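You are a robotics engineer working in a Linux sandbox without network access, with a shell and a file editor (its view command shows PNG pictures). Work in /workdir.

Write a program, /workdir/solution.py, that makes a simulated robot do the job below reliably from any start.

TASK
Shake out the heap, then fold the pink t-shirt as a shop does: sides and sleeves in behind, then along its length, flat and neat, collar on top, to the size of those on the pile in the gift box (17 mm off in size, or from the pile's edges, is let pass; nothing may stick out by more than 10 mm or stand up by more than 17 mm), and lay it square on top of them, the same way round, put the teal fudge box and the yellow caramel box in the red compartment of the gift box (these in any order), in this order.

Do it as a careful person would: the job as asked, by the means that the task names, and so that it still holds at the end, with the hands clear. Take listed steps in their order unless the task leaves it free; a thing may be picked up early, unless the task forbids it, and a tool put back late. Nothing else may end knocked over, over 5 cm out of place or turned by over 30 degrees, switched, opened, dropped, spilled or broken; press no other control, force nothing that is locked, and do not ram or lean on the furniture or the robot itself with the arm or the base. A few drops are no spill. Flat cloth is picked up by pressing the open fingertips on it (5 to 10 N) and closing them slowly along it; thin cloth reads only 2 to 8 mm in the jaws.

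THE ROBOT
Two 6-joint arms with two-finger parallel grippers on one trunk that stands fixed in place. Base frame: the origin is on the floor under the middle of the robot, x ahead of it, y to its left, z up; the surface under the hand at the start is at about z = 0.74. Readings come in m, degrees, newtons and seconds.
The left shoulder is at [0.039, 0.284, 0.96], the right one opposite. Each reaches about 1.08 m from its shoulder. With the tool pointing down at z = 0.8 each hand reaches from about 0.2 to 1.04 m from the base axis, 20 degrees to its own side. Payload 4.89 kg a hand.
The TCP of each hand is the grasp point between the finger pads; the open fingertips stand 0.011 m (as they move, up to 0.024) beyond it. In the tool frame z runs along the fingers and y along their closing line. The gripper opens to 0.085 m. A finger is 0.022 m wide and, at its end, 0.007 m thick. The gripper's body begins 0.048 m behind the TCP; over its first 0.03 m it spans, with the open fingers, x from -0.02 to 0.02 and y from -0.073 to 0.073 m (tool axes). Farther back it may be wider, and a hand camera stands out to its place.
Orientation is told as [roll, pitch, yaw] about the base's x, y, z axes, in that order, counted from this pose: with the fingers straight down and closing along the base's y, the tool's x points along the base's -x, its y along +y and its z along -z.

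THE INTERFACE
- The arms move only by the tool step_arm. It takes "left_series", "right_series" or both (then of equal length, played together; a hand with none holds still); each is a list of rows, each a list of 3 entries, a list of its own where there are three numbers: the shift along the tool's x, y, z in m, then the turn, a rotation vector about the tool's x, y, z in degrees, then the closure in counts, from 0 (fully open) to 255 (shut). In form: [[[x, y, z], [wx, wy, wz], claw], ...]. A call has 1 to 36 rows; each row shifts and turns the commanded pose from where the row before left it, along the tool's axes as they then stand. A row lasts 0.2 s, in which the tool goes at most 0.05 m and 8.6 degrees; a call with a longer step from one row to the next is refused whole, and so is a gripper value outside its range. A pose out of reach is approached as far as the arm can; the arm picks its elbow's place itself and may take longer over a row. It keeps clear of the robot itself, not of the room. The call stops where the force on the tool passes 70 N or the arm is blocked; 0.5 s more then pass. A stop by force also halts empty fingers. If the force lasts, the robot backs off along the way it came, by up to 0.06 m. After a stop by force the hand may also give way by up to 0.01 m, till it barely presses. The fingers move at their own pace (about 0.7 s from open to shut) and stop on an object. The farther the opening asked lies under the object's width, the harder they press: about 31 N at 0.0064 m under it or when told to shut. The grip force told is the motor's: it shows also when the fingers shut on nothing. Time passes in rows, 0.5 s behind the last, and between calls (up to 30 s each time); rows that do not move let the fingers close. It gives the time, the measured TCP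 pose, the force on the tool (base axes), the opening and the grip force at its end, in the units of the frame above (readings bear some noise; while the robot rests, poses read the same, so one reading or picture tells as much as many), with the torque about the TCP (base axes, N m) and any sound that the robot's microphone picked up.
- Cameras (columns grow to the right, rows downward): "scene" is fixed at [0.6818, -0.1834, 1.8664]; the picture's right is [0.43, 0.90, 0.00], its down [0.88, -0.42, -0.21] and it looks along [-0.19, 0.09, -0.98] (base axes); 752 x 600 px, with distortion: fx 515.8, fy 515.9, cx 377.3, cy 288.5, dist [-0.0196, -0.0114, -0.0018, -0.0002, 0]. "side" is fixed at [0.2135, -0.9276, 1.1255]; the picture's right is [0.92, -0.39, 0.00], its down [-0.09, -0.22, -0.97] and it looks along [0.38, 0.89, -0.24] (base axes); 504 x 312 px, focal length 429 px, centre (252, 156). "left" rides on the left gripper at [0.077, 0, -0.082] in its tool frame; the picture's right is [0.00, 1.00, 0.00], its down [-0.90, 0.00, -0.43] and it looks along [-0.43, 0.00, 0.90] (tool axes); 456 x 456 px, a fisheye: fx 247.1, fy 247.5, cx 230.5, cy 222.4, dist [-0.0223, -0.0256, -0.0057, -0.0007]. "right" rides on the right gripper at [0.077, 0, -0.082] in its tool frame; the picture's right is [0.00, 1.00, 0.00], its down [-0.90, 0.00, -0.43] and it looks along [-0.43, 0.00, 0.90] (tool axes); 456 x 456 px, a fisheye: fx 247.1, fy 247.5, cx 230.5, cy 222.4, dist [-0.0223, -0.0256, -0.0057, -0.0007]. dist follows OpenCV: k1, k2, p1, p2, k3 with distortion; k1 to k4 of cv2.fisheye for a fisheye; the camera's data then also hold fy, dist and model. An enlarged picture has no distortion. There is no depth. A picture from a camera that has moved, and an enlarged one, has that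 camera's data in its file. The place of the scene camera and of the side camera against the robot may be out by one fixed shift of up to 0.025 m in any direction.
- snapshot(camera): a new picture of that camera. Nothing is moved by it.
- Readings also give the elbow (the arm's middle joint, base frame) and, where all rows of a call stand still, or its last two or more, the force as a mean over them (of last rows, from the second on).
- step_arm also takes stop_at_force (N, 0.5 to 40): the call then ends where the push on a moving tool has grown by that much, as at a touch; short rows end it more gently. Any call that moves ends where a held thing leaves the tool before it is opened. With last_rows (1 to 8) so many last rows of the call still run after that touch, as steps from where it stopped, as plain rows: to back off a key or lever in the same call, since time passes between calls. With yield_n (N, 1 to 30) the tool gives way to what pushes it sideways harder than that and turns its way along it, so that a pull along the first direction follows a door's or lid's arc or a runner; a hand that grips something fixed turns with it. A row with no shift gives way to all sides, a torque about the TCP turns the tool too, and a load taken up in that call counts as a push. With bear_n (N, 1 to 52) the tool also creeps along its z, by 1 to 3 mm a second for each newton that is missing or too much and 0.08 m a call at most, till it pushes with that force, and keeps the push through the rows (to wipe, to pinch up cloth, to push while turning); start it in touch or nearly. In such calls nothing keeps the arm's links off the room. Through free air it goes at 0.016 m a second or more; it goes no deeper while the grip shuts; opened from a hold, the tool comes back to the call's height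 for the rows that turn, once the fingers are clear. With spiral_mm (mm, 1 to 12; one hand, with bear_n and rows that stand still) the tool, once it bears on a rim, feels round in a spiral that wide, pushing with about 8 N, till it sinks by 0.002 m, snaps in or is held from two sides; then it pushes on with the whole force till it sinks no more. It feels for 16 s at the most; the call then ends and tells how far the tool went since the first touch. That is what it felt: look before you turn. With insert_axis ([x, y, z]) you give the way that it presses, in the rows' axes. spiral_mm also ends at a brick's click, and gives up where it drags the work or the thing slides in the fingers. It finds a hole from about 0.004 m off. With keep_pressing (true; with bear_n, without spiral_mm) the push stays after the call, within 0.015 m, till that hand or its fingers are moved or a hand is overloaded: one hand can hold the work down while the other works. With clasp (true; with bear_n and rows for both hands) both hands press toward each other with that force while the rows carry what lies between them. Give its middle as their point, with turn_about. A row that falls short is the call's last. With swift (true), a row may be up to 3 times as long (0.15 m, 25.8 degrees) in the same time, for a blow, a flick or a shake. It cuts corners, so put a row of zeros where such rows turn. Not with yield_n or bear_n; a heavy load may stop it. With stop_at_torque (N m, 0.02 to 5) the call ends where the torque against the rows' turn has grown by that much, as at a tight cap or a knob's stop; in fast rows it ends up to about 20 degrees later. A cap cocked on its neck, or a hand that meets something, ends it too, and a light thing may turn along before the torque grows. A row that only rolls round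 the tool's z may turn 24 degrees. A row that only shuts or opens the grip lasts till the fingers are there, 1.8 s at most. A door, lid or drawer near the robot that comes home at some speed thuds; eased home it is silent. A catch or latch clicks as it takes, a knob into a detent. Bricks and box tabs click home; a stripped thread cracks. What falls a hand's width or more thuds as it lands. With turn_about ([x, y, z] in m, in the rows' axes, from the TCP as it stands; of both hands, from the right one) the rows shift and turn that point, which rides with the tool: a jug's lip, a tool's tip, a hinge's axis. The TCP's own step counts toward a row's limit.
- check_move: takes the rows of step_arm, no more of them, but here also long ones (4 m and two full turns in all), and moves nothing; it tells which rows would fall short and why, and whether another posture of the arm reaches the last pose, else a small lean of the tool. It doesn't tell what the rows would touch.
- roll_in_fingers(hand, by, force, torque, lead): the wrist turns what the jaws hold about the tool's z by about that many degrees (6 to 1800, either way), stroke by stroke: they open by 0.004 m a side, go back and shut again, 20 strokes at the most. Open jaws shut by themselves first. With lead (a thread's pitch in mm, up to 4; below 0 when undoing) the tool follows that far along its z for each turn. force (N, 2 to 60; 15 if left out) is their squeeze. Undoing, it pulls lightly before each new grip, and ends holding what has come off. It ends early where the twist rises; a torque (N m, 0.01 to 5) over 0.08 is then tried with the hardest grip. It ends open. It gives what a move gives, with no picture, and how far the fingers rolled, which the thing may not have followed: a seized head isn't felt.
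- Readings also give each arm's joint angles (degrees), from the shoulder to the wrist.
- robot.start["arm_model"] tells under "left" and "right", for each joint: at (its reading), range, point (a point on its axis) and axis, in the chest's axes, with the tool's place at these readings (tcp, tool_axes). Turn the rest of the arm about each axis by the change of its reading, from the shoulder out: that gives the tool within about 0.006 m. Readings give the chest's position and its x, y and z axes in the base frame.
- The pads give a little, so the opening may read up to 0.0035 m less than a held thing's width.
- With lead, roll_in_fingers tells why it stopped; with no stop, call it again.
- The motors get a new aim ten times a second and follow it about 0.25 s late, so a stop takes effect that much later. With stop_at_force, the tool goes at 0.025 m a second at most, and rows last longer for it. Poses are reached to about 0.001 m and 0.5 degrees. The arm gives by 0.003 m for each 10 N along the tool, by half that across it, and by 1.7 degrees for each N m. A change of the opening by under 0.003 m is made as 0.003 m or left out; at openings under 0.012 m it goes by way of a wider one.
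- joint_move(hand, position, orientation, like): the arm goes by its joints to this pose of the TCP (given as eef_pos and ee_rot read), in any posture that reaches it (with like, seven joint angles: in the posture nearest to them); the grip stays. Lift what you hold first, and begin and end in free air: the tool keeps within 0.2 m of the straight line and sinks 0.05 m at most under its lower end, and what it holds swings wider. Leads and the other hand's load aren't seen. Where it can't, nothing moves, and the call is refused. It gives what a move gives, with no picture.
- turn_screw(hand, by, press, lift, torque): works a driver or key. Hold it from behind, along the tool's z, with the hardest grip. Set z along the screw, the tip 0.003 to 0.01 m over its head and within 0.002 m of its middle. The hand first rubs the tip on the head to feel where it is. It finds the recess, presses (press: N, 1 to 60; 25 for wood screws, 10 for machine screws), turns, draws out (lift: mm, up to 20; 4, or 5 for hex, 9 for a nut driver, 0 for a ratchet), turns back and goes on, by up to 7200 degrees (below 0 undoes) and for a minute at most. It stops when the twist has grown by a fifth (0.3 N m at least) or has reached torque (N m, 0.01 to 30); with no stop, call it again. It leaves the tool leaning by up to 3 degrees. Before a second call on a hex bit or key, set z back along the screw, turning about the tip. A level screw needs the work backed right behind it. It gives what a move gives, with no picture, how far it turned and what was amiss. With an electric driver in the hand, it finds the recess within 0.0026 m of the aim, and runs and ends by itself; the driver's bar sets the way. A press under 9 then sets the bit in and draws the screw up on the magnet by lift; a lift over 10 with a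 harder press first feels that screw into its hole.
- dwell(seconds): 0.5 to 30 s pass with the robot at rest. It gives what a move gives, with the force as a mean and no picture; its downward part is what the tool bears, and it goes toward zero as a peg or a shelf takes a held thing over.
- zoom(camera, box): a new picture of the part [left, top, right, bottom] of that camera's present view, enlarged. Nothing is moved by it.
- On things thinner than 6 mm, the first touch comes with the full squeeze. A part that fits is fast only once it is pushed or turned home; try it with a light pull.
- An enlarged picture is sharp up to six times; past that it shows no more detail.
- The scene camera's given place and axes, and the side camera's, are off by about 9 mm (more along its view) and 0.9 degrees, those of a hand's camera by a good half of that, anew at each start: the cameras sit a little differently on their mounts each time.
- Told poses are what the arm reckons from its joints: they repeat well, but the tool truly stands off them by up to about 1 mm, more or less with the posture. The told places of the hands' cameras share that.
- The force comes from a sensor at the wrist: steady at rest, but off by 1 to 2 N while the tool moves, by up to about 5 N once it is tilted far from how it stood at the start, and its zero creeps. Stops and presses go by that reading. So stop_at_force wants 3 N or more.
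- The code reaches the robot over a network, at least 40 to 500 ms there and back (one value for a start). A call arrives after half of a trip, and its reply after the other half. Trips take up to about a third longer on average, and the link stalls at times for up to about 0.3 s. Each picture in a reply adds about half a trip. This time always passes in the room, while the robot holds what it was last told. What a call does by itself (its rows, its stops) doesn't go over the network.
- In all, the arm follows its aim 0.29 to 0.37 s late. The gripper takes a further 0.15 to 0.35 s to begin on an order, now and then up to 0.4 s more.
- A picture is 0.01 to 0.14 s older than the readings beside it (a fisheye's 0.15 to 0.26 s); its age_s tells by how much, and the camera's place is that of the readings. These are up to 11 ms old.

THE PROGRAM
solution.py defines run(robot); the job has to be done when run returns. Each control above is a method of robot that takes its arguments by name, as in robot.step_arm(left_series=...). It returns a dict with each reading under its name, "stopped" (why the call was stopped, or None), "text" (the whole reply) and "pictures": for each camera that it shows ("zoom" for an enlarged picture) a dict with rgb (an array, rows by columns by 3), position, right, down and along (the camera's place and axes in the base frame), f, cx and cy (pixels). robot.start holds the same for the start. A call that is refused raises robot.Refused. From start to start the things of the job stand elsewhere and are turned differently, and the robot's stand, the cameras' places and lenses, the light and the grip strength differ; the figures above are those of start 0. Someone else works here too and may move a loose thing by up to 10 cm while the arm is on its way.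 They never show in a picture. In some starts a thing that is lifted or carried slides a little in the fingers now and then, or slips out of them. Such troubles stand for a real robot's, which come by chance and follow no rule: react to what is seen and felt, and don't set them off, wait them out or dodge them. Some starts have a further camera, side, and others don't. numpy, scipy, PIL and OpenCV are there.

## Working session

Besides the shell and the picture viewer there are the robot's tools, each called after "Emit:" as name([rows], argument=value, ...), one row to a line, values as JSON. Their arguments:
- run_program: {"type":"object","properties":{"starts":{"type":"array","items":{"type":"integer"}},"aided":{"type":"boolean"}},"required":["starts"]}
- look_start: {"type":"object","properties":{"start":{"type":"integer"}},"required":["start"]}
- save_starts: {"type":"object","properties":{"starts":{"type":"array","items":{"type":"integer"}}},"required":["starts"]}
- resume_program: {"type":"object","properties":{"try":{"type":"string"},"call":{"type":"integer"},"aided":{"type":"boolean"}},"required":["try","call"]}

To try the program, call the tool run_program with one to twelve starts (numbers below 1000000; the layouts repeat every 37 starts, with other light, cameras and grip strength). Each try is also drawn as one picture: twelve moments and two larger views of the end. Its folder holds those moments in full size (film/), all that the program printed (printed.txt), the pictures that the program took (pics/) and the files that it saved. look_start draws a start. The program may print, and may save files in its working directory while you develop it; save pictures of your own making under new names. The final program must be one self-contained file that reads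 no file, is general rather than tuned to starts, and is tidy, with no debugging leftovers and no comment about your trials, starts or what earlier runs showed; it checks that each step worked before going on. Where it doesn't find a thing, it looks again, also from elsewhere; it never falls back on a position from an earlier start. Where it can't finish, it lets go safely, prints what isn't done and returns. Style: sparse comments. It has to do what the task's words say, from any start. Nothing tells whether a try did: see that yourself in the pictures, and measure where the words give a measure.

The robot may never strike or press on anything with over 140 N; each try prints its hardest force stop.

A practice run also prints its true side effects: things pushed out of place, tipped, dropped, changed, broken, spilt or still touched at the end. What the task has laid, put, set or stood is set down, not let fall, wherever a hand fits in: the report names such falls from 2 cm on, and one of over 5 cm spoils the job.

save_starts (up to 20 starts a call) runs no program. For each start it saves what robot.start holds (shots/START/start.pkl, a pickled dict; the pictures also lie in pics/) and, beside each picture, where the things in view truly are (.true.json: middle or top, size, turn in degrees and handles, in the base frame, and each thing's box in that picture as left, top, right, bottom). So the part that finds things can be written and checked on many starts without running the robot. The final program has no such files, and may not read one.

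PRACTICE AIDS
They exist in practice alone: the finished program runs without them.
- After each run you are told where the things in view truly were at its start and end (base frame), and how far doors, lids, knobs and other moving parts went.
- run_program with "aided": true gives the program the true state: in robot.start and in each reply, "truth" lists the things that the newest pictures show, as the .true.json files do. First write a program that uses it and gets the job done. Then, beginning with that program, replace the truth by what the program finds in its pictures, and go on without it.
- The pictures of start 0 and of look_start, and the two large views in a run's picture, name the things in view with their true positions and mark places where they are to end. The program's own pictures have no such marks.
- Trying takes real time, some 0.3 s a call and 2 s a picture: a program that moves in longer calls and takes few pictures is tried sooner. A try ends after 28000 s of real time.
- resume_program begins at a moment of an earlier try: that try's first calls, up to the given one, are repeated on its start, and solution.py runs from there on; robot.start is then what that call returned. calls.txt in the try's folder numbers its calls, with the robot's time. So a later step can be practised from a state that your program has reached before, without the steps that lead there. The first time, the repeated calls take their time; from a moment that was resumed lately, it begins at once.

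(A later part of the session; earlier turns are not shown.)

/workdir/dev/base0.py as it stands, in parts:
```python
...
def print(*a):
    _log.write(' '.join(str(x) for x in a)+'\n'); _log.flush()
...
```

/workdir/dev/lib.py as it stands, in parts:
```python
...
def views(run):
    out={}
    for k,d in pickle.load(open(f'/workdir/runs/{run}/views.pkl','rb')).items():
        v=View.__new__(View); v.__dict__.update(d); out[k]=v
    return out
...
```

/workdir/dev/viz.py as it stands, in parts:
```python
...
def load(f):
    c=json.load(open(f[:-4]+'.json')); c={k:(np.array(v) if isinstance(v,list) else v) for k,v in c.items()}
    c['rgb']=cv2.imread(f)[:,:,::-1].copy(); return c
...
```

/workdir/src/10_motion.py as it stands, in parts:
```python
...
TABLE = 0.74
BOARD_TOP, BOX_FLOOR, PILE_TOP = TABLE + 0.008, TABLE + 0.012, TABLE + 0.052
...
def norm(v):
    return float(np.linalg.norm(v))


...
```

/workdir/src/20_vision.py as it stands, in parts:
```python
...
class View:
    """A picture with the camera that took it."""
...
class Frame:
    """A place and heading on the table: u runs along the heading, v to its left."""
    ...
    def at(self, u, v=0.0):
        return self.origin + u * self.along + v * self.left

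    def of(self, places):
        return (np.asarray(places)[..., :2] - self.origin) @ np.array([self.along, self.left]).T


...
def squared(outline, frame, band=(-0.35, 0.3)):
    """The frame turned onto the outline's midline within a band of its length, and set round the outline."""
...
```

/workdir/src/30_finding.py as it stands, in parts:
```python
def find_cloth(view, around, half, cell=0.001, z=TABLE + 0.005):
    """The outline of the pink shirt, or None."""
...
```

Emit:
run_program(starts=[298,335,306,311,263,265,266,268,270,272,275,277], aided=true)

```text
start 298: the program ran to its end; ended at 245 s after 105 calls; force stops 0; side effects: none; picture: runs/051_start298/film.png
truly, at the start (base frame, m): pink t-shirt middle [0.613, -0.433, 0.772], its own corners (two of the hem, then the upper outer ends) [[0.562, -0.493, 0.741], [0.606, -0.435, 0.741], [0.719, -0.466, 0.741], [0.52, -0.419, 0.741]], the middle of its top edge [0.688, -0.388, 0.745], 21% lying open; teal fudge box middle [0.905, 0.309, 0.76], turned -132.0 degrees; red compartment of the gift box top [0.923, 0.212, 0.752], turned -132.0 degrees; yellow caramel box middle [0.825, 0.22, 0.76], turned -132.0 degrees
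truly, at the end (base frame, m): pink t-shirt middle [0.712, -0.074, 0.765], its own corners (two of the hem, then the upper outer ends) [[0.73, -0.129, 0.745], [0.642, -0.135, 0.742], [0.735, -0.149, 0.744], [0.741, -0.085, 0.76]], the middle of its top edge [0.781, -0.097, 0.76], 21% lying open; teal fudge box middle [0.905, 0.309, 0.76], turned -132.0 degrees; red compartment of the gift box top [0.923, 0.212, 0.752], turned -132.0 degrees; yellow caramel box middle [0.825, 0.22, 0.76], turned -132.0 degrees; present board middle [1.001, 0.143, 0.744], turned -132.0 degrees; brown gift box middle [1.025, 0.122, 0.762], turned -132.0 degrees; folded white t-shirt middle [1.044, 0.103, 0.783], turned -131.0 degrees; folded red t-shirt middle [1.053, 0.099, 0.762], turned -132.0 degrees
Shaking the shirt out again: it isn't folded neatly.

start 335: the program ran to its end; ended at 225 s after 93 calls; force stops 0; side effects: none; picture: runs/051_start335/film.png
truly, at the start (base frame, m): pink t-shirt middle [0.613, -0.433, 0.772], its own corners (two of the hem, then the upper outer ends) [[0.562, -0.493, 0.741], [0.606, -0.435, 0.741], [0.719, -0.466, 0.741], [0.52, -0.419, 0.741]], the middle of its top edge [0.688, -0.388, 0.745], 21% lying open; teal fudge box middle [0.905, 0.309, 0.76], turned -132.0 degrees; red compartment of the gift box top [0.923, 0.212, 0.752], turned -132.0 degrees; yellow caramel box middle [0.825, 0.22, 0.76], turned -132.0 degrees
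truly, at the end (base frame, m): pink t-shirt middle [1.045, 0.095, 0.806], its own corners (two of the hem, then the upper outer ends) [[1.188, 0.081, 0.808], [1.063, -0.033, 0.793], [1.038, 0.051, 0.801], [1.063, 0.066, 0.816]], the middle of its top edge [1.121, 0.023, 0.798], 28% lying open; teal fudge box middle [0.905, 0.309, 0.76], turned -132.0 degrees; red compartment of the gift box top [0.923, 0.212, 0.752], turned -132.0 degrees; yellow caramel box middle [0.825, 0.22, 0.76], turned -132.0 degrees; folded white t-shirt middle [1.044, 0.103, 0.783], turned -131.0 degrees; present board middle [1.001, 0.143, 0.744], turned -132.0 degrees; brown gift box middle [1.025, 0.122, 0.762], turned -132.0 degrees; folded red t-shirt middle [1.053, 0.099, 0.762], turned -132.0 degrees
Shaking the shirt out again: it isn't folded to size.

start 306: the program ran to its end; ended at 217 s after 93 calls; force stops 0; side effects: none; picture: runs/051_start306/film.png
truly, at the start (base frame, m): pink t-shirt middle [0.557, -0.312, 0.772], its own corners (two of the hem, then the upper outer ends) [[0.517, -0.381, 0.741], [0.55, -0.316, 0.741], [0.666, -0.326, 0.741], [0.462, -0.315, 0.741]], the middle of its top edge [0.622, -0.255, 0.745], 21% lying open; teal fudge box middle [0.841, 0.407, 0.76], turned 8.0 degrees; red compartment of the gift box top [0.848, 0.286, 0.752], turned -132.0 degrees; yellow caramel box middle [0.749, 0.293, 0.76], turned -132.0 degrees
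truly, at the end (base frame, m): pink t-shirt middle [0.975, 0.166, 0.804], its own corners (two of the hem, then the upper outer ends) [[1.098, 0.148, 0.801], [0.987, 0.02, 0.794], [1.032, 0.157, 0.804], [0.996, 0.098, 0.807]], the middle of its top edge [1.038, 0.085, 0.797], 28% lying open; teal fudge box middle [0.841, 0.407, 0.76], turned 8.0 degrees; red compartment of the gift box top [0.848, 0.286, 0.752], turned -132.0 degrees; yellow caramel box middle [0.749, 0.293, 0.76], turned -132.0 degrees; folded white t-shirt middle [0.969, 0.176, 0.783], turned -131.0 degrees; folded red t-shirt middle [0.977, 0.172, 0.762], turned -132.0 degrees; brown gift box middle [0.949, 0.195, 0.762], turned -132.0 degrees; present board middle [0.925, 0.217, 0.744], turned -132.0 degrees
Shaking the shirt out again: it isn't folded neatly.

start 311: the program ran to its end; ended at 245 s after 102 calls; force stops 0; side effects: none; picture: runs/051_start311/film.png
truly, at the start (base frame, m): pink t-shirt middle [0.993, -0.367, 0.772], its own corners (two of the hem, then the upper outer ends) [[0.976, -0.445, 0.741], [0.988, -0.373, 0.741], [1.101, -0.346, 0.741], [0.904, -0.399, 0.741]], the middle of its top edge [1.038, -0.293, 0.745], 21% lying open; teal fudge box middle [0.626, 0.322, 0.76], turned -94.0 degrees; red compartment of the gift box top [0.7, 0.257, 0.752], turned -94.0 degrees; yellow caramel box middle [0.618, 0.202, 0.76], turned -94.0 degrees; present board middle [0.804, 0.251, 0.744], turned -94.0 degrees; folded white t-shirt middle [0.863, 0.246, 0.783], turned -93.0 degrees; brown gift box middle [0.836, 0.249, 0.762], turned -94.0 degrees; folded red t-shirt middle [0.869, 0.243, 0.762], turned -94.0 degrees
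truly, at the end (base frame, m): pink t-shirt middle [0.873, 0.244, 0.806], its own corners (two of the hem, then the upper outer ends) [[0.994, 0.315, 0.793], [0.966, 0.169, 0.805], [0.916, 0.229, 0.805], [0.92, 0.211, 0.811]], the middle of its top edge [0.981, 0.234, 0.794], 27% lying open; teal fudge box middle [0.626, 0.322, 0.76], turned -94.0 degrees; red compartment of the gift box top [0.7, 0.257, 0.752], turned -94.0 degrees; yellow caramel box middle [0.618, 0.202, 0.76], turned -94.0 degrees; folded white t-shirt middle [0.863, 0.246, 0.783], turned -93.0 degrees; folded red t-shirt middle [0.869, 0.243, 0.762], turned -94.0 degrees; brown gift box middle [0.836, 0.249, 0.762], turned -94.0 degrees; present board middle [0.804, 0.251, 0.744], turned -94.0 degrees
Shaking the shirt out again: it doesn't lie square on the pile.

start 263: the program ran to its end; ended at 237 s after 105 calls; force stops 0; side effects: none; picture: runs/051_start263/film.png
truly, at the start (base frame, m): pink t-shirt middle [0.765, -0.458, 0.772], its own corners (two of the hem, then the upper outer ends) [[0.77, -0.537, 0.741], [0.761, -0.465, 0.741], [0.863, -0.407, 0.741], [0.688, -0.514, 0.741]], the middle of its top edge [0.786, -0.374, 0.745], 21% lying open; teal fudge box middle [0.378, 0.185, 0.76], turned -92.0 degrees; red compartment of the gift box top [0.454, 0.121, 0.752], turned -92.0 degrees; yellow caramel box middle [0.366, 0.088, 0.76], turned 36.0 degrees; folded white t-shirt middle [0.617, 0.113, 0.783], turned -92.0 degrees; folded red t-shirt middle [0.623, 0.111, 0.762], turned -93.0 degrees; brown gift box middle [0.59, 0.115, 0.762], turned -92.0 degrees; present board middle [0.557, 0.117, 0.744], turned -92.0 degrees
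truly, at the end (base frame, m): pink t-shirt middle [0.577, -0.223, 0.766], its own corners (two of the hem, then the upper outer ends) [[0.538, -0.343, 0.751], [0.556, -0.363, 0.756], [0.661, -0.227, 0.741], [0.623, -0.199, 0.747]], the middle of its top edge [0.606, -0.084, 0.749], 24% lying open; teal fudge box middle [0.378, 0.185, 0.76], turned -92.0 degrees; red compartment of the gift box top [0.454, 0.122, 0.752], turned -93.0 degrees; yellow caramel box middle [0.366, 0.088, 0.76], turned 36.0 degrees; folded white t-shirt middle [0.617, 0.113, 0.783], turned -92.0 degrees; brown gift box middle [0.59, 0.116, 0.762], turned -93.0 degrees; present board middle [0.557, 0.117, 0.744], turned -92.0 degrees; folded red t-shirt middle [0.623, 0.112, 0.762], turned -93.0 degrees
Shaking the shirt out again: it isn't folded to size.

start 265: the program ran to its end; ended at 255 s after 119 calls; force stops 0; side effects: none; picture: runs/051_start265/film.png
truly, at the start (base frame, m): pink t-shirt middle [0.786, -0.467, 0.772], its own corners (two of the hem, then the upper outer ends) [[0.776, -0.546, 0.741], [0.782, -0.473, 0.741], [0.893, -0.438, 0.741], [0.7, -0.506, 0.741]], the middle of its top edge [0.825, -0.389, 0.745], 20% lying open; teal fudge box middle [0.423, 0.257, 0.76], turned -87.0 degrees; red compartment of the gift box top [0.505, 0.201, 0.752], turned -87.0 degrees; yellow caramel box middle [0.429, 0.137, 0.76], turned -87.0 degrees; folded white t-shirt middle [0.668, 0.208, 0.783], turned -87.0 degrees; brown gift box middle [0.64, 0.208, 0.762], turned -87.0 degrees; folded red t-shirt middle [0.676, 0.211, 0.762], turned -87.0 degrees; present board middle [0.608, 0.206, 0.744], turned -87.0 degrees
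truly, at the end (base frame, m): pink t-shirt middle [0.663, 0.21, 0.805], its own corners (two of the hem, then the upper outer ends) [[0.767, 0.265, 0.799], [0.752, 0.124, 0.795], [0.689, 0.224, 0.8], [0.705, 0.179, 0.809]], the middle of its top edge [0.779, 0.217, 0.795], 28% lying open; teal fudge box middle [0.501, 0.258, 0.764], turned -87.0 degrees; red compartment of the gift box top [0.505, 0.201, 0.752], turned -87.0 degrees; yellow caramel box middle [0.506, 0.146, 0.764], turned -88.0 degrees

start 266: the program ran to its end; ended at 211 s after 92 calls; force stops 0; side effects: none; picture: runs/051_start266/film.png
truly, at the start (base frame, m): pink t-shirt middle [0.742, -0.312, 0.772], its own corners (two of the hem, then the upper outer ends) [[0.726, -0.389, 0.741], [0.737, -0.317, 0.741], [0.85, -0.29, 0.741], [0.653, -0.345, 0.741]], the middle of its top edge [0.785, -0.237, 0.745], 21% lying open; teal fudge box middle [0.383, 0.39, 0.76], turned -93.0 degrees; red compartment of the gift box top [0.459, 0.327, 0.752], turned -93.0 degrees; yellow caramel box middle [0.378, 0.27, 0.76], turned -93.0 degrees; folded white t-shirt middle [0.622, 0.318, 0.783], turned -92.0 degrees; folded red t-shirt middle [0.628, 0.317, 0.762], turned -93.0 degrees; brown gift box middle [0.595, 0.321, 0.762], turned -93.0 degrees; present board middle [0.562, 0.322, 0.744], turned -93.0 degrees
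truly, at the end (base frame, m): pink t-shirt middle [0.628, 0.323, 0.804], its own corners (two of the hem, then the upper outer ends) [[0.726, 0.366, 0.799], [0.729, 0.248, 0.801], [0.641, 0.349, 0.808], [0.666, 0.287, 0.802]], the middle of its top edge [0.74, 0.314, 0.79], 28% lying open; teal fudge box middle [0.383, 0.39, 0.76], turned -93.0 degrees; red compartment of the gift box top [0.459, 0.327, 0.752], turned -93.0 degrees; yellow caramel box middle [0.378, 0.27, 0.76], turned -93.0 degrees; folded white t-shirt middle [0.622, 0.318, 0.783], turned -92.0 degrees; folded red t-shirt middle [0.628, 0.317, 0.762], turned -93.0 degrees; brown gift box middle [0.595, 0.321, 0.762], turned -93.0 degrees; present board middle [0.562, 0.322, 0.744], turned -93.0 degrees
Shaking the shirt out again: it doesn't lie square on the pile.

start 268: the program ran to its end; ended at 220 s after 92 calls; force stops 0; side effects: none; picture: runs/051_start268/film.png
truly, at the start (base frame, m): pink t-shirt middle [0.735, -0.346, 0.772], its own corners (two of the hem, then the upper outer ends) [[0.708, -0.421, 0.741], [0.729, -0.351, 0.741], [0.845, -0.339, 0.741], [0.643, -0.368, 0.741]], the middle of its top edge [0.788, -0.278, 0.745], 21% lying open; teal fudge box middle [0.382, 0.319, 0.76], turned -93.0 degrees; red compartment of the gift box top [0.457, 0.255, 0.752], turned -93.0 degrees; yellow caramel box middle [0.363, 0.178, 0.76], turned 16.0 degrees; folded white t-shirt middle [0.62, 0.245, 0.783], turned -93.0 degrees; folded red t-shirt middle [0.626, 0.243, 0.762], turned -93.0 degrees; brown gift box middle [0.593, 0.248, 0.762], turned -93.0 degrees; present board middle [0.56, 0.249, 0.744], turned -93.0 degrees
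truly, at the end (base frame, m): pink t-shirt middle [0.619, 0.243, 0.804], its own corners (two of the hem, then the upper outer ends) [[0.742, 0.324, 0.796], [0.728, 0.183, 0.811], [0.627, 0.297, 0.805], [0.635, 0.184, 0.806]], the middle of its top edge [0.725, 0.226, 0.801], 27% lying open; teal fudge box middle [0.382, 0.319, 0.76], turned -93.0 degrees; red compartment of the gift box top [0.457, 0.255, 0.752], turned -93.0 degrees; yellow caramel box middle [0.363, 0.178, 0.76], turned 16.0 degrees; folded white t-shirt middle [0.62, 0.245, 0.783], turned -93.0 degrees; folded red t-shirt middle [0.626, 0.243, 0.762], turned -93.0 degrees; brown gift box middle [0.593, 0.248, 0.762], turned -93.0 degrees; present board middle [0.56, 0.249, 0.744], turned -93.0 degrees
Shaking the shirt out again: it isn't folded to size.

start 270: the program ran to its end; ended at 265 s after 130 calls; force stops 0; side effects: none; picture: runs/051_start270/film.png
truly, at the start (base frame, m): pink t-shirt middle [0.659, -0.303, 0.772], its own corners (two of the hem, then the upper outer ends) [[0.642, -0.38, 0.741], [0.654, -0.308, 0.741], [0.767, -0.282, 0.741], [0.57, -0.334, 0.741]], the middle of its top edge [0.704, -0.228, 0.745], 21% lying open; teal fudge box middle [0.317, 0.307, 0.76], turned -86.0 degrees; red compartment of the gift box top [0.399, 0.253, 0.752], turned -86.0 degrees; yellow caramel box middle [0.325, 0.188, 0.76], turned -86.0 degrees; folded white t-shirt middle [0.562, 0.262, 0.783], turned -86.0 degrees; folded red t-shirt middle [0.57, 0.266, 0.762], turned -87.0 degrees; brown gift box middle [0.535, 0.262, 0.762], turned -86.0 degrees; present board middle [0.502, 0.26, 0.744], turned -86.0 degrees
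truly, at the end (base frame, m): pink t-shirt middle [0.563, 0.263, 0.806], its own corners (two of the hem, then the upper outer ends) [[0.647, 0.329, 0.803], [0.667, 0.216, 0.807], [0.561, 0.268, 0.807], [0.589, 0.229, 0.809]], the middle of its top edge [0.674, 0.257, 0.797], 26% lying open; teal fudge box middle [0.393, 0.311, 0.764], turned -87.0 degrees; red compartment of the gift box top [0.399, 0.253, 0.752], turned -86.0 degrees; yellow caramel box middle [0.4, 0.199, 0.764], turned -87.0 degrees; folded white t-shirt middle [0.562, 0.262, 0.783], turned -86.0 degrees; folded red t-shirt middle [0.57, 0.266, 0.762], turned -87.0 degrees; brown gift box middle [0.535, 0.262, 0.762], turned -86.0 degrees; present board middle [0.502, 0.26, 0.744], turned -86.0 degrees

start 272: the program ran to its end; ended at 220 s after 105 calls; force stops 0; side effects: none; picture: runs/051_start272/film.png
truly, at the start (base frame, m): pink t-shirt middle [0.648, -0.369, 0.772], its own corners (two of the hem, then the upper outer ends) [[0.657, -0.448, 0.741], [0.644, -0.376, 0.741], [0.743, -0.314, 0.741], [0.574, -0.429, 0.741]], the middle of its top edge [0.665, -0.284, 0.745], 20% lying open; teal fudge box middle [0.289, 0.261, 0.76], turned 96.0 degrees; red compartment of the gift box top [0.359, 0.208, 0.752], turned -99.0 degrees; yellow caramel box middle [0.267, 0.14, 0.76], turned -80.0 degrees; folded white t-shirt middle [0.52, 0.182, 0.783], turned -98.0 degrees; folded red t-shirt middle [0.526, 0.175, 0.762], turned -99.0 degrees; brown gift box middle [0.494, 0.187, 0.762], turned -99.0 degrees; present board middle [0.462, 0.192, 0.744], turned -99.0 degrees
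truly, at the end (base frame, m): pink t-shirt middle [0.524, 0.183, 0.803], its own corners (two of the hem, then the upper outer ends) [[0.634, 0.234, 0.796], [0.598, 0.072, 0.766], [0.526, 0.104, 0.799], [0.536, 0.231, 0.802]], the middle of its top edge [0.638, 0.175, 0.792], 30% lying open; teal fudge box middle [0.289, 0.261, 0.76], turned 96.0 degrees; red compartment of the gift box top [0.359, 0.208, 0.752], turned -99.0 degrees; yellow caramel box middle [0.267, 0.14, 0.76], turned -80.0 degrees; folded white t-shirt middle [0.52, 0.182, 0.783], turned -98.0 degrees; folded red t-shirt middle [0.526, 0.175, 0.762], turned -99.0 degrees; brown gift box middle [0.494, 0.187, 0.762], turned -99.0 degrees; present board middle [0.462, 0.192, 0.744], turned -99.0 degrees
Shaking the shirt out again: it isn't folded to size.

start 275: the program ran to its end; ended at 252 s after 105 calls; force stops 0; side effects: none; picture: runs/051_start275/film.png
truly, at the start (base frame, m): pink t-shirt middle [0.73, -0.449, 0.772], its own corners (two of the hem, then the upper outer ends) [[0.705, -0.524, 0.741], [0.725, -0.454, 0.741], [0.84, -0.44, 0.741], [0.639, -0.471, 0.741]], the middle of its top edge [0.783, -0.38, 0.745], 21% lying open; teal fudge box middle [0.313, 0.26, 0.76], turned 109.0 degrees; red compartment of the gift box top [0.401, 0.18, 0.752], turned -90.0 degrees; yellow caramel box middle [0.323, 0.12, 0.76], turned -90.0 degrees; folded white t-shirt middle [0.565, 0.179, 0.783], turned -90.0 degrees; folded red t-shirt middle [0.571, 0.179, 0.762], turned -90.0 degrees; brown gift box middle [0.537, 0.18, 0.762], turned -90.0 degrees; present board middle [0.505, 0.18, 0.744], turned -90.0 degrees
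truly, at the end (base frame, m): pink t-shirt middle [0.592, -0.153, 0.761], its own corners (two of the hem, then the upper outer ends) [[0.545, -0.282, 0.743], [0.554, -0.307, 0.75], [0.626, -0.108, 0.747], [0.616, -0.132, 0.743]], the middle of its top edge [0.579, -0.01, 0.748], 30% lying open; teal fudge box middle [0.313, 0.26, 0.76], turned 109.0 degrees; red compartment of the gift box top [0.402, 0.18, 0.752], turned -90.0 degrees; yellow caramel box middle [0.323, 0.12, 0.76], turned -90.0 degrees; folded white t-shirt middle [0.565, 0.179, 0.783], turned -90.0 degrees; folded red t-shirt middle [0.571, 0.179, 0.762], turned -90.0 degrees; brown gift box middle [0.538, 0.18, 0.762], turned -90.0 degrees; present board middle [0.505, 0.18, 0.744], turned -90.0 degrees
Shaking the shirt out again: it doesn't lie square on the pile.

start 277: the program ran to its end; ended at 252 s after 119 calls; force stops 0; side effects: none; picture: runs/051_start277/film.png
truly, at the start (base frame, m): pink t-shirt middle [0.756, -0.368, 0.772], its own corners (two of the hem, then the upper outer ends) [[0.774, -0.445, 0.741], [0.754, -0.375, 0.741], [0.845, -0.302, 0.741], [0.69, -0.435, 0.741]], the middle of its top edge [0.764, -0.281, 0.745], 20% lying open; teal fudge box middle [0.376, 0.347, 0.76], turned -94.0 degrees; red compartment of the gift box top [0.45, 0.282, 0.752], turned -94.0 degrees; yellow caramel box middle [0.367, 0.228, 0.76], turned -94.0 degrees; folded white t-shirt middle [0.612, 0.269, 0.783], turned -94.0 degrees; folded red t-shirt middle [0.618, 0.266, 0.762], turned -95.0 degrees; brown gift box middle [0.585, 0.272, 0.762], turned -94.0 degrees; present board middle [0.553, 0.274, 0.744], turned -94.0 degrees
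truly, at the end (base frame, m): pink t-shirt middle [0.611, 0.273, 0.804], its own corners (two of the hem, then the upper outer ends) [[0.722, 0.32, 0.802], [0.723, 0.194, 0.804], [0.648, 0.296, 0.802], [0.629, 0.227, 0.807]], the middle of its top edge [0.718, 0.261, 0.797], 27% lying open; teal fudge box middle [0.452, 0.339, 0.764], turned -94.0 degrees; red compartment of the gift box top [0.45, 0.282, 0.752], turned -94.0 degrees; yellow caramel box middle [0.446, 0.227, 0.764], turned -94.0 degrees; folded white t-shirt middle [0.612, 0.269, 0.783], turned -94.0 degrees; present board middle [0.553, 0.274, 0.744], turned -94.0 degrees; brown gift box middle [0.585, 0.272, 0.762], turned -94.0 degrees; folded red t-shirt middle [0.618, 0.266, 0.762], turned -95.0 degrees
```

```bash
cd /workdir; grep -E "^(RESULT|EDGES|TOP|SETB|  gap)" runs/051_start*/log.txt | sed 's/runs.051_start//; s/.log.txt:/ /; s/ cam .*//' | tr -d '[],' | cut -c1-170; python3 dev/bund.py 051
```

```text
263 RESULT laid top 0.838 corners -84 82 -94 -79 119 -67 95 80 z 8 17 9 1 hem 105 41 95 -41 neck 111. -12.
263 TOP 0.816 true 0.828
263 EDGES  15.  -7. -10.  -8.
263 RESULT  top 0.828 corners -101 -80 120 -66 94 80 -95 83 z 6 6 1 16 hem 104 37 94 -39 neck 111. -13.
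263 SETBACK Setback it isn't folded to size
263   gap -0.087
263 SETBACK Missed it lay in the gift box
265 RESULT laid top 0.83 corners -94 88 -94 -82 89 -93 111 81 z 16 15 14 14 hem 101 51 79 -88 neck 111.   2.
265 TOP 0.823 true 0.826
265 EDGES  1. -9. -2. 10.
265 RESULT  top 0.826 corners -98 89 -109 -73 88 -92 110 81 z 9 12 14 13 hem 102 52 79 -88 neck 111.   3.
266 RESULT laid top 0.828 corners -86 91 -86 -84 113 -88 109 99 z 22 17 17 12 hem 102 52 109 -65 neck 118.  -1.
266 TOP 0.822 true 0.821
266 EDGES  14. -10.   9.  -1.
266 RESULT  top 0.821 corners -94 91 -91 -84 113 -87 109 100 z 14 9 17 12 hem 102 52 109 -66 neck 118.   0.
266 SETBACK Setback it doesn't lie square on the pile
268 RESULT laid top 0.83 corners -90 -83 99 -89 114 97 -85 80 z 22 18 -5 14 hem 118 85 112 -56 neck 106. -13.
268 TOP 0.823 true 0.822
268 EDGES  6. -9. 11.  2.
268 RESULT  top 0.822 corners -96 -84 97 -91 113 97 -93 78 z 14 22 -5 19 hem 118 85 111 -56 neck 106. -13.
268 SETBACK Setback it isn't folded to size
270 RESULT laid top 0.83 corners -85 83 -94 -80 103 -90 107 78 z 16 25 14 14 hem 91 59 102 -53 neck 109. -13.
270 TOP 0.824 true 0.824
270 EDGES   7. -12.   1.   1.
270 RESULT  top 0.824 corners -87 92 -98 -81 104 -91 109 77 z 16 14 14 14 hem 89 61 102 -53 neck 111. -13.
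270 SETBACK Missed the fingers didn't keep hold of it
272 RESULT laid top 0.83 corners -82 -85 101 -105 96 107 -82 84 z 19 -29 -1 16 hem 106 66 92 -99 neck 118.   9.
272 TOP 0.82 true 0.821
272 EDGES   8. -11.  12.  20.
272 RESULT  top 0.821 corners -89 -84 101 -104 96 107 -94 83 z 13 -28 -3 12 hem 106 67 93 -98 neck 118.   9.
272 SETBACK Setback it isn't folded to size
275 RESULT laid top 0.834 corners -102 69 -80 -81 127 -50 85 106 z 21 24 9 3 hem 96 65 114 -25 neck 106.   1.
275 TOP 0.828 true 0.829
275 EDGES 11. -3. 12. -9.
275 RESULT  top 0.829 corners -112 68 -86 -82 102 -80 84 106 z 13 14 9 3 hem 96 65 114 -25 neck 107.   2.
275 SETBACK Setback it doesn't lie square on the pile
275   gap -0.077
275 SETBACK Missed it lay in the gift box
277 RESULT laid top 0.83 corners -84 -79 104 -92 99 98 -84 89 z 23 5 6 24 hem 107 59 117 -65 neck 108.  -1.
277 TOP 0.823 true 0.823
277 EDGES  4. -8. 10.  0.
277 RESULT  top 0.823 corners -93 -82 102 -95 98 97 -94 92 z 15 6 6 14 hem 106 59 116 -67 neck 106.  -1.
298 RESULT laid top 0.832 corners -93 81 -94 -81 96 -112 113 103 z 24 17 1 -12 hem 117 91 109 -80 neck 109.  -1.
298 TOP 0.824 true 0.828
298 EDGES  1. -8. 11. 18.
298 RESULT  top 0.828 corners -98 82 -98 -80 96 -112 112 103 z 11 8 0 -12 hem 117 91 109 -80 neck 108.  -0.
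298 SETBACK Setback it isn't folded neatly
298 SETBACK Missed it lay in the gift box
306 RESULT laid top 0.83 corners -84 72 -83 -74 117 -107 99 105 z 24 4 3 -3 hem 116 63 117 -107 neck 112. -23.
306 TOP 0.824 true 0.823
306 EDGES   4. -11.   6.  18.
306 RESULT  top 0.823 corners -91 74 -91 -74 116 -106 99 105 z 16 6 0 -4 hem 116 63 116 -106 neck 112. -23.
306 SETBACK Setback it isn't folded neatly
311 SETBACK Missed its cuff was out of reach
311 RESULT laid top 0.831 corners -82 -74 116 -87 117 91 -76 86 z 13 20 -13 14 hem 126 75 107 -72 neck 117.  -9.
311 TOP 0.822 true 0.824
311 EDGES  12. -16.   0.   2.
311 RESULT  top 0.824 corners -95 -73 117 -83 117 91 -81 87 z 8 21 -12 7 hem 127 76 107 -72 neck 118.  -6.
311 SETBACK Setback it doesn't lie square on the pile
335 RESULT laid top 0.834 corners -84 83 -86 -79 112 -83 124 87 z 17 26 6 11 hem 123 78 105 -87 neck 113.  -6.
335 TOP 0.825 true 0.827
335 EDGES  19. -12.  10.   8.
335 RESULT  top 0.827 corners -87 85 -93 -86 110 -86 124 87 z 20 14 8 11 hem 123 78 104 -90 neck 111. -10.
335 SETBACK Setback it isn't folded to size
```

View /workdir/dev/v.jpg

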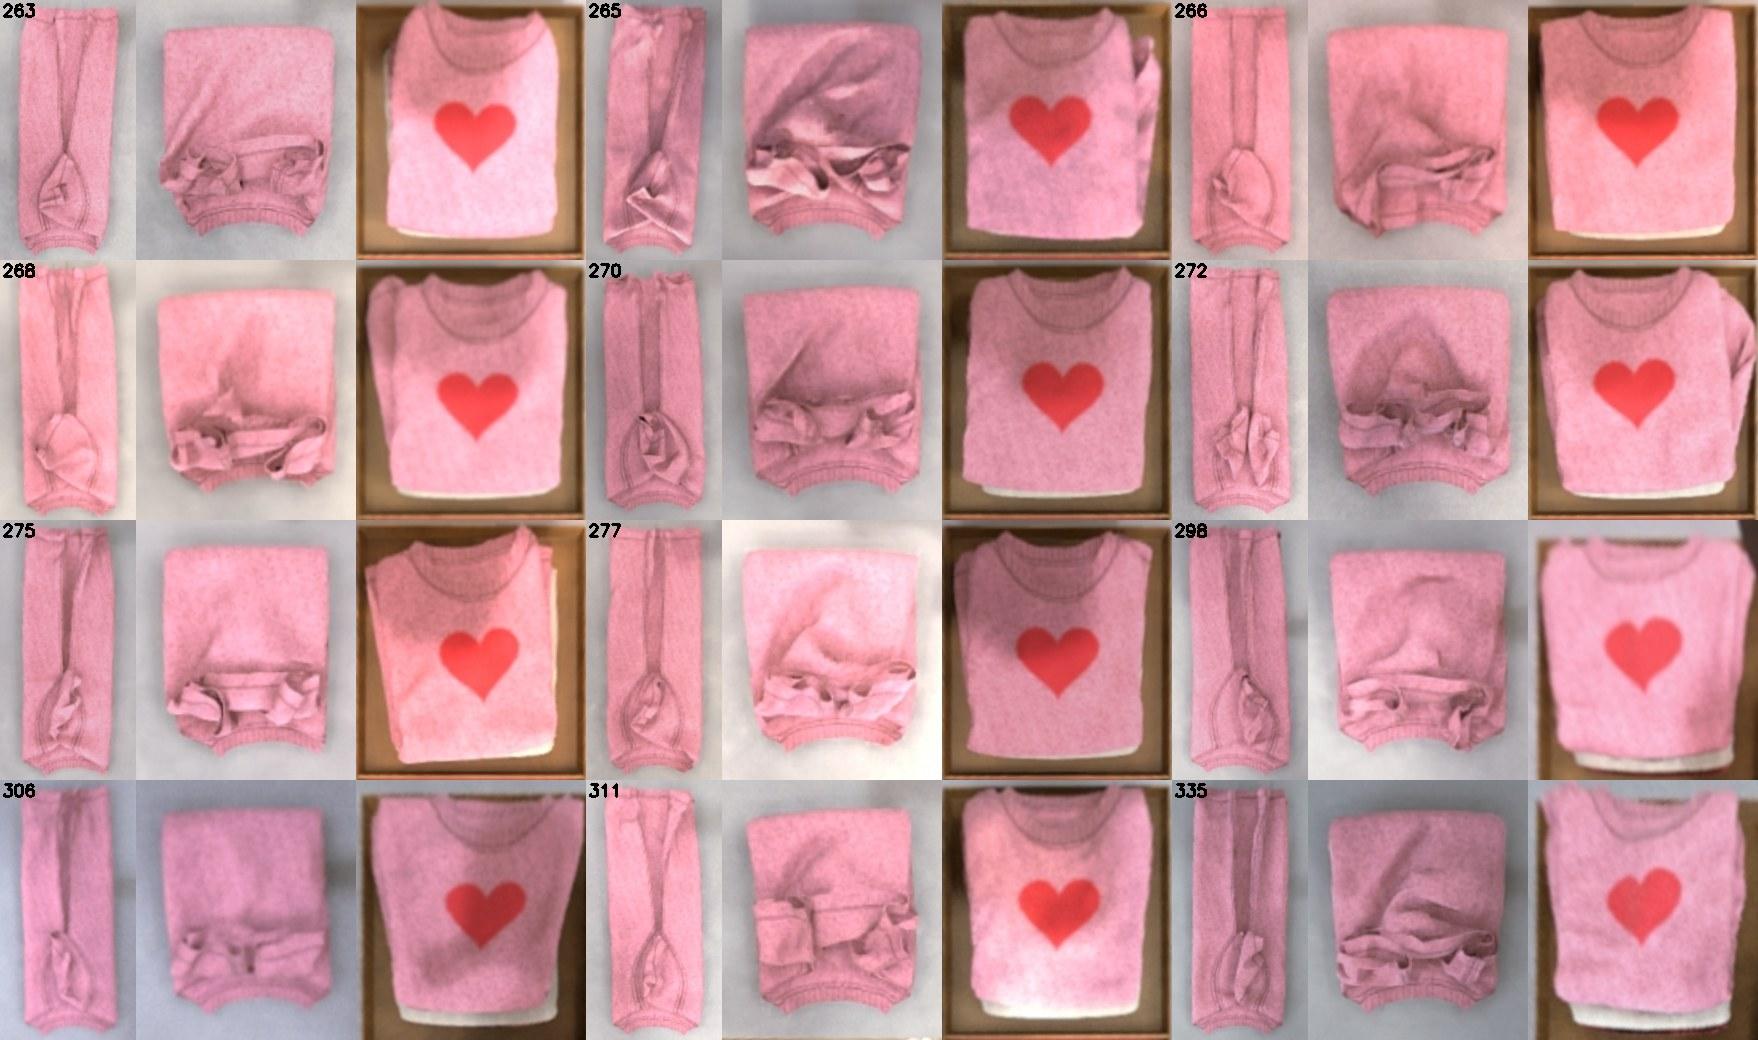

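```bash
cd /workdir && grep -E "^(BUNDLE)" runs/051_start*/log.txt | sed 's/runs.051_start//; s/.log.txt:BUNDLE ([^)]*)/ /' | cut -c1-120; grep -B12 -A25 "gap -0.087" runs/051_start263/log.txt | grep -v "^    T" | cut -c1-200 | head -60; grep -B14 -A6 "didn't keep hold" runs/051_start270/log.txt | cut -c1-200
```

```text
263  yaw -1.2 size 0.2098 x 0.1726 out 0.0030 vs pile [-0.1183 -0.3975] 0.9
263  yaw -3.1 size 0.2381 x 0.1720 out 0.0029 vs pile [ 0.0109 -0.0014] -1.0
265  yaw -3.6 size 0.2179 x 0.1770 out 0.0031 vs pile [-0.1609 -0.4072] -6.1
265  yaw -0.1 size 0.2331 x 0.1991 out 0.0068 vs pile [ 0.0064 -0.0026] -2.7
266  yaw 0.8 size 0.2113 x 0.1806 out 0.0034 vs pile [-0.1115 -0.4157] 3.4
266  yaw -0.9 size 0.2314 x 0.1954 out 0.0027 vs pile [0.0111 0.0035] 1.7
268  yaw 4.0 size 0.2002 x 0.1788 out 0.0049 vs pile [-0.107  -0.4019] 7.5
268  yaw 0.3 size 0.2265 x 0.2021 out 0.0064 vs pile [0.0061 0.    ] 3.8
270  yaw 2.0 size 0.2075 x 0.1761 out 0.0030 vs pile [-0.0813 -0.4118] -1.2
270  yaw -0.2 size 0.2273 x 0.1852 out 0.0022 vs pile [ 0.0115 -0.0011] -3.4
272  yaw 3.6 size 0.2129 x 0.1839 out 0.0058 vs pile [ 0.0251 -0.4209] 12.1
272  yaw -8.6 size 0.2271 x 0.2205 out 0.0112 vs pile [ 0.0099 -0.0041] -0.0
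275  yaw 1.0 size 0.2100 x 0.1670 out 0.0019 vs pile [-0.0728 -0.394 ] 1.0
275  yaw 5.6 size 0.2272 x 0.1880 out 0.0072 vs pile [0.0054 0.0052] 5.6
277  yaw 1.5 size 0.2018 x 0.1751 out 0.0067 vs pile [-0.1085 -0.396 ] 5.0
277  yaw -1.5 size 0.2249 x 0.1996 out 0.0118 vs pile [0.0063 0.0023] 2.0
298  yaw 2.0 size 0.2045 x 0.1760 out 0.0043 vs pile [-0.1059 -0.4856] 44.1
298  yaw -42.7 size 0.2251 x 0.2205 out 0.0129 vs pile [ 0.005  -0.0028] -0.6
306  yaw 3.0 size 0.2055 x 0.1649 out 0.0021 vs pile [-0.0962 -0.4901] 44.3
306  yaw -42.9 size 0.2223 x 0.2119 out 0.0153 vs pile [ 0.0085 -0.004 ] -1.5
311  yaw 2.9 size 0.2053 x 0.1667 out 0.0046 vs pile [-0.1357 -0.4181] 7.1
311  yaw -4.8 size 0.2277 x 0.1914 out 0.0063 vs pile [ 0.0142 -0.0001] -0.6
335  yaw -1.1 size 0.2024 x 0.1771 out 0.0045 vs pile [-0.1117 -0.4961] 41.1
335  yaw -42.0 size 0.2345 x 0.2063 out 0.0100 vs pile [0.0155 0.0009] 0.1
SETBACK Setback it isn't folded to size
STEP put_down call 92
STEP take_up call 92
[93] step_arm n=9 {'swift': True} wall 1105 t=205.7
     left [0.4954, 0.4648, 1.0404] [-0.2, 0.1, -0.1] [0.8, -0.3, -0.6] 0.0847 0.1
     right [0.6474, 0.1153, 1.0751] [-0.2, 0.0, 0.1] [0.3, -0.2, -0.4] 0.0847 0.0
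[94] snapshot n=0 {'camera': 'right'} wall 1106 t=None
SEEN [0.15  0.286] [0.435 0.495] body (0.7570,0.1021) yaw -3.1 size 0.2599 x 0.1958 lop 0.006
CUFF -6.5 (0.7245,0.0135) yaw -73.4 size 0.0000 x 0.0000 1.0
[95] step_arm n=4 {'swift': True} wall 1110 t=208.3
     left [0.45, 0.4997, 1.0804] [0.0, -0.3, 20.1] [0.7, -0.3, -0.2] 0.0847 0.0
STEP take_from_box call 95
  gap -0.087
[96] step_arm n=8 {'swift': True} wall 1112 t=210.8
     right [0.4515, -0.5004, 1.0803] [0.1, 0.0, -19.8] [0.0, 0.0, -0.5] 0.0847 0.0
[97] step_arm n=7 {'swift': True} wall 1114 t=213.1
     left [0.7013, 0.1065, 0.9359] [0.2, 0.4, -25.8] [0.6, 0.2, -0.1] 0.0405 0.0
[98] step_arm n=4 {} wall 1120 t=214.7
     left [0.7029, 0.1061, 0.8229] [-0.6, -0.2, -26.3] [-0.1, 1.0, 8.3] 0.0409 1.2
[99] step_arm n=1 {'bear_n': 7.0} wall 1177 t=220.5
     left [0.7029, 0.1058, 0.8224] [-0.4, -0.3, -26.4] [0.4, -1.0, 8.0] 0.0029 9.9
STEP put_down call 99
[100] step_arm n=3 {'swift': True} wall 1191 t=221.8
     right [0.4509, -0.4995, 1.0798] [-0.1, 0.1, -19.8] [0.0, -0.2, -0.3] 0.0847 0.0
[101] step_arm n=20 {} wall 1226 t=226.8
     left [0.5676, -0.3828, 1.3166] [-33.8, -42.6, -12.7] [-2.0, -3.2, -1.5] 0.0029 9.2
[102] step_arm n=7 {'swift': True} wall 1238 t=229.6
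     left [0.568, -0.3811, 1.3205] [-33.9, -42.8, -12.7] [-1.1, -2.9, -1.6] 0.0029 9.4
[103] step_arm n=13 {} wall 1252 t=233.0
     left [0.567, -0.0852, 0.7821] [-33.5, -42.1, -12.4] [4.0, -11.4, 8.4] 0.0025 8.6
[104] step_arm n=1 {} wall 1260 t=235.5
     left [0.567, -0.0851, 0.7825] [-32.8, -41.0, -12.4] [-1.9, -3.0, 0.2] 0.0405 0.0
     left [0.3249, 0.1889, 0.8602] [-0.1, -0.2, 3.8] [0.9, 1.5, -0.2] 0.0852 0.1
[110] step_arm n=2 {} wall 1181 t=234.8
     left [0.3251, 0.1895, 0.7913] [0.0, -0.1, 3.7] [0.4, 0.9, -0.2] 0.0852 0.0
[111] step_arm n=1 {'stop_at_force': 5} wall 1182 t=236.7
     left [0.3253, 0.1894, 0.7667] [0.0, -0.2, 3.7] [0.4, 0.7, -0.3] 0.0852 0.1
[112] step_arm n=1 {} wall 1186 t=238.8
     left [0.3253, 0.1895, 0.7669] [-0.1, 0.2, 3.7] [0.5, 0.7, -0.3] 0.0749 20.9
[113] step_arm n=5 {} wall 1189 t=240.5
     left [0.3992, 0.1998, 0.8084] [0.3, -0.1, 3.5] [0.0, 0.3, -1.1] 0.0684 0.1
     > stopped in row 5 (left hand): the held thing left the tool; the commanded pose is now the measured one
[114] step_arm n=1 {} wall 1191 t=242.0
     left [0.399, 0.1998, 0.8087] [0.3, -0.2, 3.5] [-0.3, 0.5, -0.7] 0.0852 0.1
[115] step_arm n=2 {} wall 1192 t=243.2
     left [0.3983, 0.1999, 0.8785] [0.2, -0.3, 3.5] [0.4, 0.7, -0.7] 0.0852 0.0
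SETBACK Missed the fingers didn't keep hold of it
[116] step_arm n=5 {'swift': True} wall 1193 t=245.1
     left [0.4888, 0.2593, 1.0778] [0.1, 0.1, 3.4] [0.1, 0.1, -1.3] 0.0852 0.0
     right [0.4498, -0.5, 1.0796] [0.1, 0.0, -19.9] [0.2, -0.3, 0.2] 0.0847 0.1
[117] snapshot n=0 {'camera': 'left'} wall 1195 t=None
FOLLOW (0.5606,0.2640) yaw 3.2 size 0.2290 x 0.1888 | COMP (0.3969,0.2553) yaw 93.2 size 0.2385 x 0.0498
[118] step_arm n=5 {'swift': True} wall 1198 t=247.6
```

```bash
cd /workdir && cat > dev/prof.py <<'E'
"""prof.py RUN: width profiles of strip (hem..collar) and of the laid shirt (fold..collar)"""
import sys,glob,re,pickle,numpy as np
exec(''.join(open(f).read() for f in sorted(glob.glob('/workdir/src/*.py'))))
S=[];P=[]
for d in sorted(sum((glob.glob(f'/workdir/runs/{r}_start*') for r in sys.argv[1:]),[])):
    V=pickle.load(open(d+'/views.pkl','rb')); n=0; step=''; row=''
    def view(n):
        v=View.__new__(View); v.__dict__.update(V[max(k for k in V if k<=n)]); return v
    for l in open(d+'/log.txt'):
        m=re.match(r'\[(\d+)\]',l)
        if m: n=int(m[1])
        if l.startswith('STEP'): step=l.split()[1]
        if l.startswith('STYLE'): q=re.findall(r'-?[\d.]+',l); B=Frame([float(q[1]),float(q[2])],float(q[3]))
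        if l.startswith(('PILE','FOLLOW')): q=list(map(float,re.findall(r'-?\d+\.\d+',l))); pile=Frame(q[:2],q[2])
        if l.startswith('SEEN') and step=='fold_length':
            o=find_cloth(view(n),B.at(.22),.45,z=TABLE+.008); F=squared(o,B); u,v=F.of(o).T; u=u-u.max()
            w=[np.ptp(v[abs(u+x)<.008])*1e3 for x in (.015,.06,.12,.2,.26,.32,.37)]; S.append(w); row=' '.join('%3.0f'%x for x in w)
        if l.startswith('EDGES'):
            o=find_cloth(view(n),pile.origin,.3,z=PILE_TOP+.016); u,v=pile.of(o).T; u=u-u.min()
            w=[np.ptp(v[abs(u-x)<.008])*1e3 for x in (.02,.05,.1,.14,.17,.195)]; P.append(w); print(d.split('start')[1],row,'|',' '.join('%3.0f'%x for x in w),l[6:-1])
print(np.mean(S,0).round(),np.mean(P,0).round())
E
python3 dev/prof.py 051; python3 dev/prof.py 036; grep -n "def squared" -B1 -A32 src/*.py | cut -d- -f3- | head -70
```

```text
263 164 171 170 165 163 160 159 | 169 170 165 170 170 163 [ 15.  -7. -10.  -8.]
265 159 165 171 170 167 165 164 | 177 183 188 195 197 190 [ 1. -9. -2. 10.]
266 164 169 174 175 175 175 177 | 182 186 190 194 195 194 [ 14. -10.   9.  -1.]
268 153 159 166 168 168 168 165 | 171 176 187 197 202 200 [ 6. -9. 11.  2.]
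270 157 167 172 173 172 176 176 | 182 183 183 185 184 181 [  7. -12.   1.   1.]
272 158 162 167 172 170 172 173 | 179 186 207 218 218 205 [  8. -11.  12.  20.]
275 143 154 162 162 158 158 158 | 163 169 175 180 186 187 [11. -3. 12. -9.]
277 163 163 162 168 168 169 168 | 176 175 180 188 194 198 [ 4. -8. 10.  0.]
298 160 163 169 169 168 173 177 | 177 181 197 208 217 217 [ 1. -8. 11. 18.]
306 153 156 161 163 160 161 162 | 158 165 186 205 211 212 [  4. -11.   6.  18.]
311 152 158 163 165 163 162 161 | 170 173 178 188 191 190 [ 12. -16.   0.   2.]
335 163 166 169 168 165 165 165 | 179 179 193 198 199 197 [ 19. -12.  10.   8.]
[158. 163. 167. 168. 166. 167. 167.] [174. 177. 186. 194. 197. 194.]
153 170 169 170 171 170 169 168 | 156 180 190 191 180 170 [-17.  22.  -1.   5.]
155 161 165 169 169 168 170 170 | 168 173 177 180 179 177 [-8. 11. -3. -2.]
156 172 168 174 174 170 169 166 | 186 180 184 182 174 166 [  2. -11.  -2.   1.]
164 158 165 170 172 174 177 179 | 178 180 181 187 188 179 [ 2.  5.  2. -2.]
166 166 167 169 169 170 170 173 | 173 175 192 202 200 193 [-10.   6.   5.   8.]
195 159 160 163 162 161 163 164 | 162 164 173 180 181 180 [-10.   7.  -4.  -2.]
[162. 164. 168. 168. 167. 168. 168.] [170. 176. 183. 187. 184. 177.]


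    """The frame turned onto the outline's midline within a band of its length, and set round the outline."""
    for _ in range(2):
        u, v = frame.of(outline).T
        stations = np.linspace(*band, 12) * np.ptp(u) + (u.min() + u.max()) / 2
        middles = [(v[near].min() + v[near].max()) / 2 for near in np.abs(u - stations[:, None]) < 0.004]
        frame = Frame(frame.origin, frame.yaw + np.degrees(np.arctan(np.polyfit(stations, middles, 1)[0])))
    return boxed(outline, frame)


def farthest(points, way):
    return points[np.argmax(points @ way)]
```

```bash
cd /workdir && grep -n "^def " src/30_finding.py src/20_vision.py | cut -c1-110; sed -n '/^def boxed/,/^def squared/p;/^def body_of/,/^def lopsided/p;/^def sticking_out/,/^$/p' src/*.py; python3 - <<'E'
import glob,re,numpy as np
def nums(l): return [[float(y) for y in re.findall(r'-?[\d.]+(?:e-?\d+)?',x)] for x in re.findall(r'\[[^\[\]]*\]',l)]
for d in sorted(glob.glob('runs/051_start*')):
    step='';T=None;out=[];first=True
    for l in open(d+'/log.txt'):
        if l.startswith('STEP'): step=l.split()[1]; k=0
        if l.startswith('['): 
            if step in('fold_length','lay_on_pile') and 'step_arm' in l and T is not None and 'pend' in dir() and pend: out.append('%s%3.0f'%(pend,1e3*np.linalg.norm(T[0][:2]-T[1][:2])))
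            pend=(step[:1]+('P' if 'bear_n' in l else '')) if step in('fold_length','lay_on_pile') and 'step_arm' in l else ''
        if l.startswith('    T'): T=np.array(nums(l))
        if l.startswith('RESULT laid'): break
    print(d[-3:],' '.join(out))
E
```

```text
src/30_finding.py:3:def find_cloth(view, around, half, cell=0.001, z=TABLE + 0.005):
src/30_finding.py:13:def print_area(view, outline, z):
src/30_finding.py:20:def find_pile(view, around, half, cell=0.001):
src/30_finding.py:33:def find_compartment(view, pile):
src/30_finding.py:43:def refind_compartment(view, floor):
src/30_finding.py:57:def find_box(view, around, half, cell=0.001):
src/30_finding.py:68:def find_table_edge(view, pile):
src/30_finding.py:83:def find_cuff(view, outline, z, wanted=lambda place: True):
src/30_finding.py:112:def find_sweet(view, around, half, colour, z):
src/30_finding.py:123:def fitted(view, frame, z, size):
src/30_finding.py:140:def shift_between(first, second, around, half, z):
src/30_finding.py:150:def hem_corners(outline, frame):
src/30_finding.py:155:def open_hem(outline, frame):
src/30_finding.py:165:def body_of(outline, frame):
src/30_finding.py:182:def long_sides(outline, frame):
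src/30_finding.py:188:def top_of_cloth(view, pile):
src/30_finding.py:197:def sticking_out(outline, frame):
src/30_finding.py:203:def lopsided(outline, frame):
src/20_vision.py:3:def table_grey(red, blue):
src/20_vision.py:140:def rectangle(points, facing):
src/20_vision.py:148:def boxed(outline, frame):
src/20_vision.py:154:def squared(outline, frame, band=(-0.35, 0.3)):
src/20_vision.py:164:def farthest(points, way):
def boxed(outline, frame):
    """The frame, at its heading, set round the outline."""
    low, high = frame.of(outline).min(0), frame.of(outline).max(0)
    return Frame(frame.at(*(low + high) / 2), frame.yaw, *(high - low))


def squared(outline, frame, band=(-0.35, 0.3)):
def body_of(outline, frame):
    """A frame at the middle of the hem, heading away from the collar, with the size of the shirt's body; or None."""
    left, right = hem_corners(outline, frame)
    shirt = Frame((left + right) / 2, bearing(left - right) - 90)
    u, v = shirt.of(outline).T
    edges = [(u < -0.05) & (u > -0.2) & (side * v > 0.04) for side in (1, -1)]
    if min(edge.sum() for edge in edges) < 60:
        return None
    fits = [np.polyfit(u[edge], v[edge], 1) for edge in edges]
    slope, offset = np.mean(fits, 0)
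    width = np.polyval(fits[0] - fits[1], -0.13)
    shirt = Frame(shirt.at(0, offset), shirt.yaw + np.degrees(np.arctan(slope)))
    u, v = shirt.of(outline).T
    hem = u[(np.abs(v) < 0.35 * width) & (u > -0.1)]
    return Frame(shirt.at(np.median(hem)), shirt.yaw, np.median(hem) - u.min(), width) if len(hem) else None


def long_sides(outline, frame):
    """Where a folded shirt's left and right sides mostly run."""
    u, v = frame.of(outline).T
    return [np.median(v[(side * v > 0.3 * frame.width) & (np.abs(u) < 0.4 * frame.length)]) for side in (1, -1)]


def top_of_cloth(view, pile):
    """How high the shirt on the pile stands, in a picture from its side; None where its top doesn't show."""
    z, u = np.mgrid[PILE_TOP + 0.01:PILE_TOP + 0.1:0.001, -0.16:0.16:0.001]
    pink = ndimage.binary_opening(view.tints_at(np.dstack([pile.at(u[..., None]), z])).pink(), np.ones((3, 5)))
    labels = ndimage.label(pink)[0]
    shirt = pink & (labels == 1 + np.argmax(np.bincount(labels.ravel(), minlength=2)[1:]))
    return z[shirt].max() if shirt.any() and not shirt[-1].any() else None


def sticking_out(outline, frame):
def sticking_out(outline, frame):
    """How far anything stands out of a folded shirt's sides."""
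    """How far anything stands out of a folded shirt's sides."""
    (left, right), v = long_sides(outline, frame), frame.of(outline)[:, 1]
    (left, right), v = long_sides(outline, frame), frame.of(outline)[:, 1]
    return max(v.max() - left, right - v.min())
    return max(v.max() - left, right - v.min())



def lopsided(outline, frame):
263 f 70 f 72 fP 94 f 79 f 63 f 66 l 66 l 67 lP 69 l 75 l 76 l 81 l 82
265 f 47 f 52 fP 71 f 76 f 65 f 66 l 66 l 67 lP 71 l118 l123 l141 l141
266 f 56 f 58 fP 76 f 75 f 61 f 64 l 64 l 64 lP 64 l 98 l110 l117 l117
268 f 64 f 68 fP 78 f 71 f 55 f 57 l 57 l 62 lP 68 l119 l119 l141 l142
270 f 60 f 60 fP 82 f 85 f 65 f 74 l 74 l 76 lP 83 l109 l110 l114 l113
272 f 59 f 58 fP 75 f 83 f 73 f 73 l 73 l 76 lP 79 l134 l136 l169 l166
275 f 54 f 54 fP 73 f 94 f 81 f 94 l 94 l 96 lP106 l 83 l 86 l 93 l 92
277 f 28 f 27 fP 51 f 63 f 43 f 35 l 35 l 35 lP 65 l108 l112 l125 l124
298 f 55 f 56 fP 71 f 76 f 68 f 69 l 69 l 68 lP 74 l104 l107 l157 l170 l170
306 f 28 f 28 fP 45 f 42 f 34 f 24 l 24 l 23 lP 31 l 90 l125 l159 l169 l170
311 f 98 f101 fP 94 f117 f 84 f105 l106 l107 lP112 l130 l120 l135 l148 l147
335 f 56 f 56 fP 75 f 84 f 73 f 72 l 73 l 74 lP 89 l135 l137 l151 l167 l166
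```

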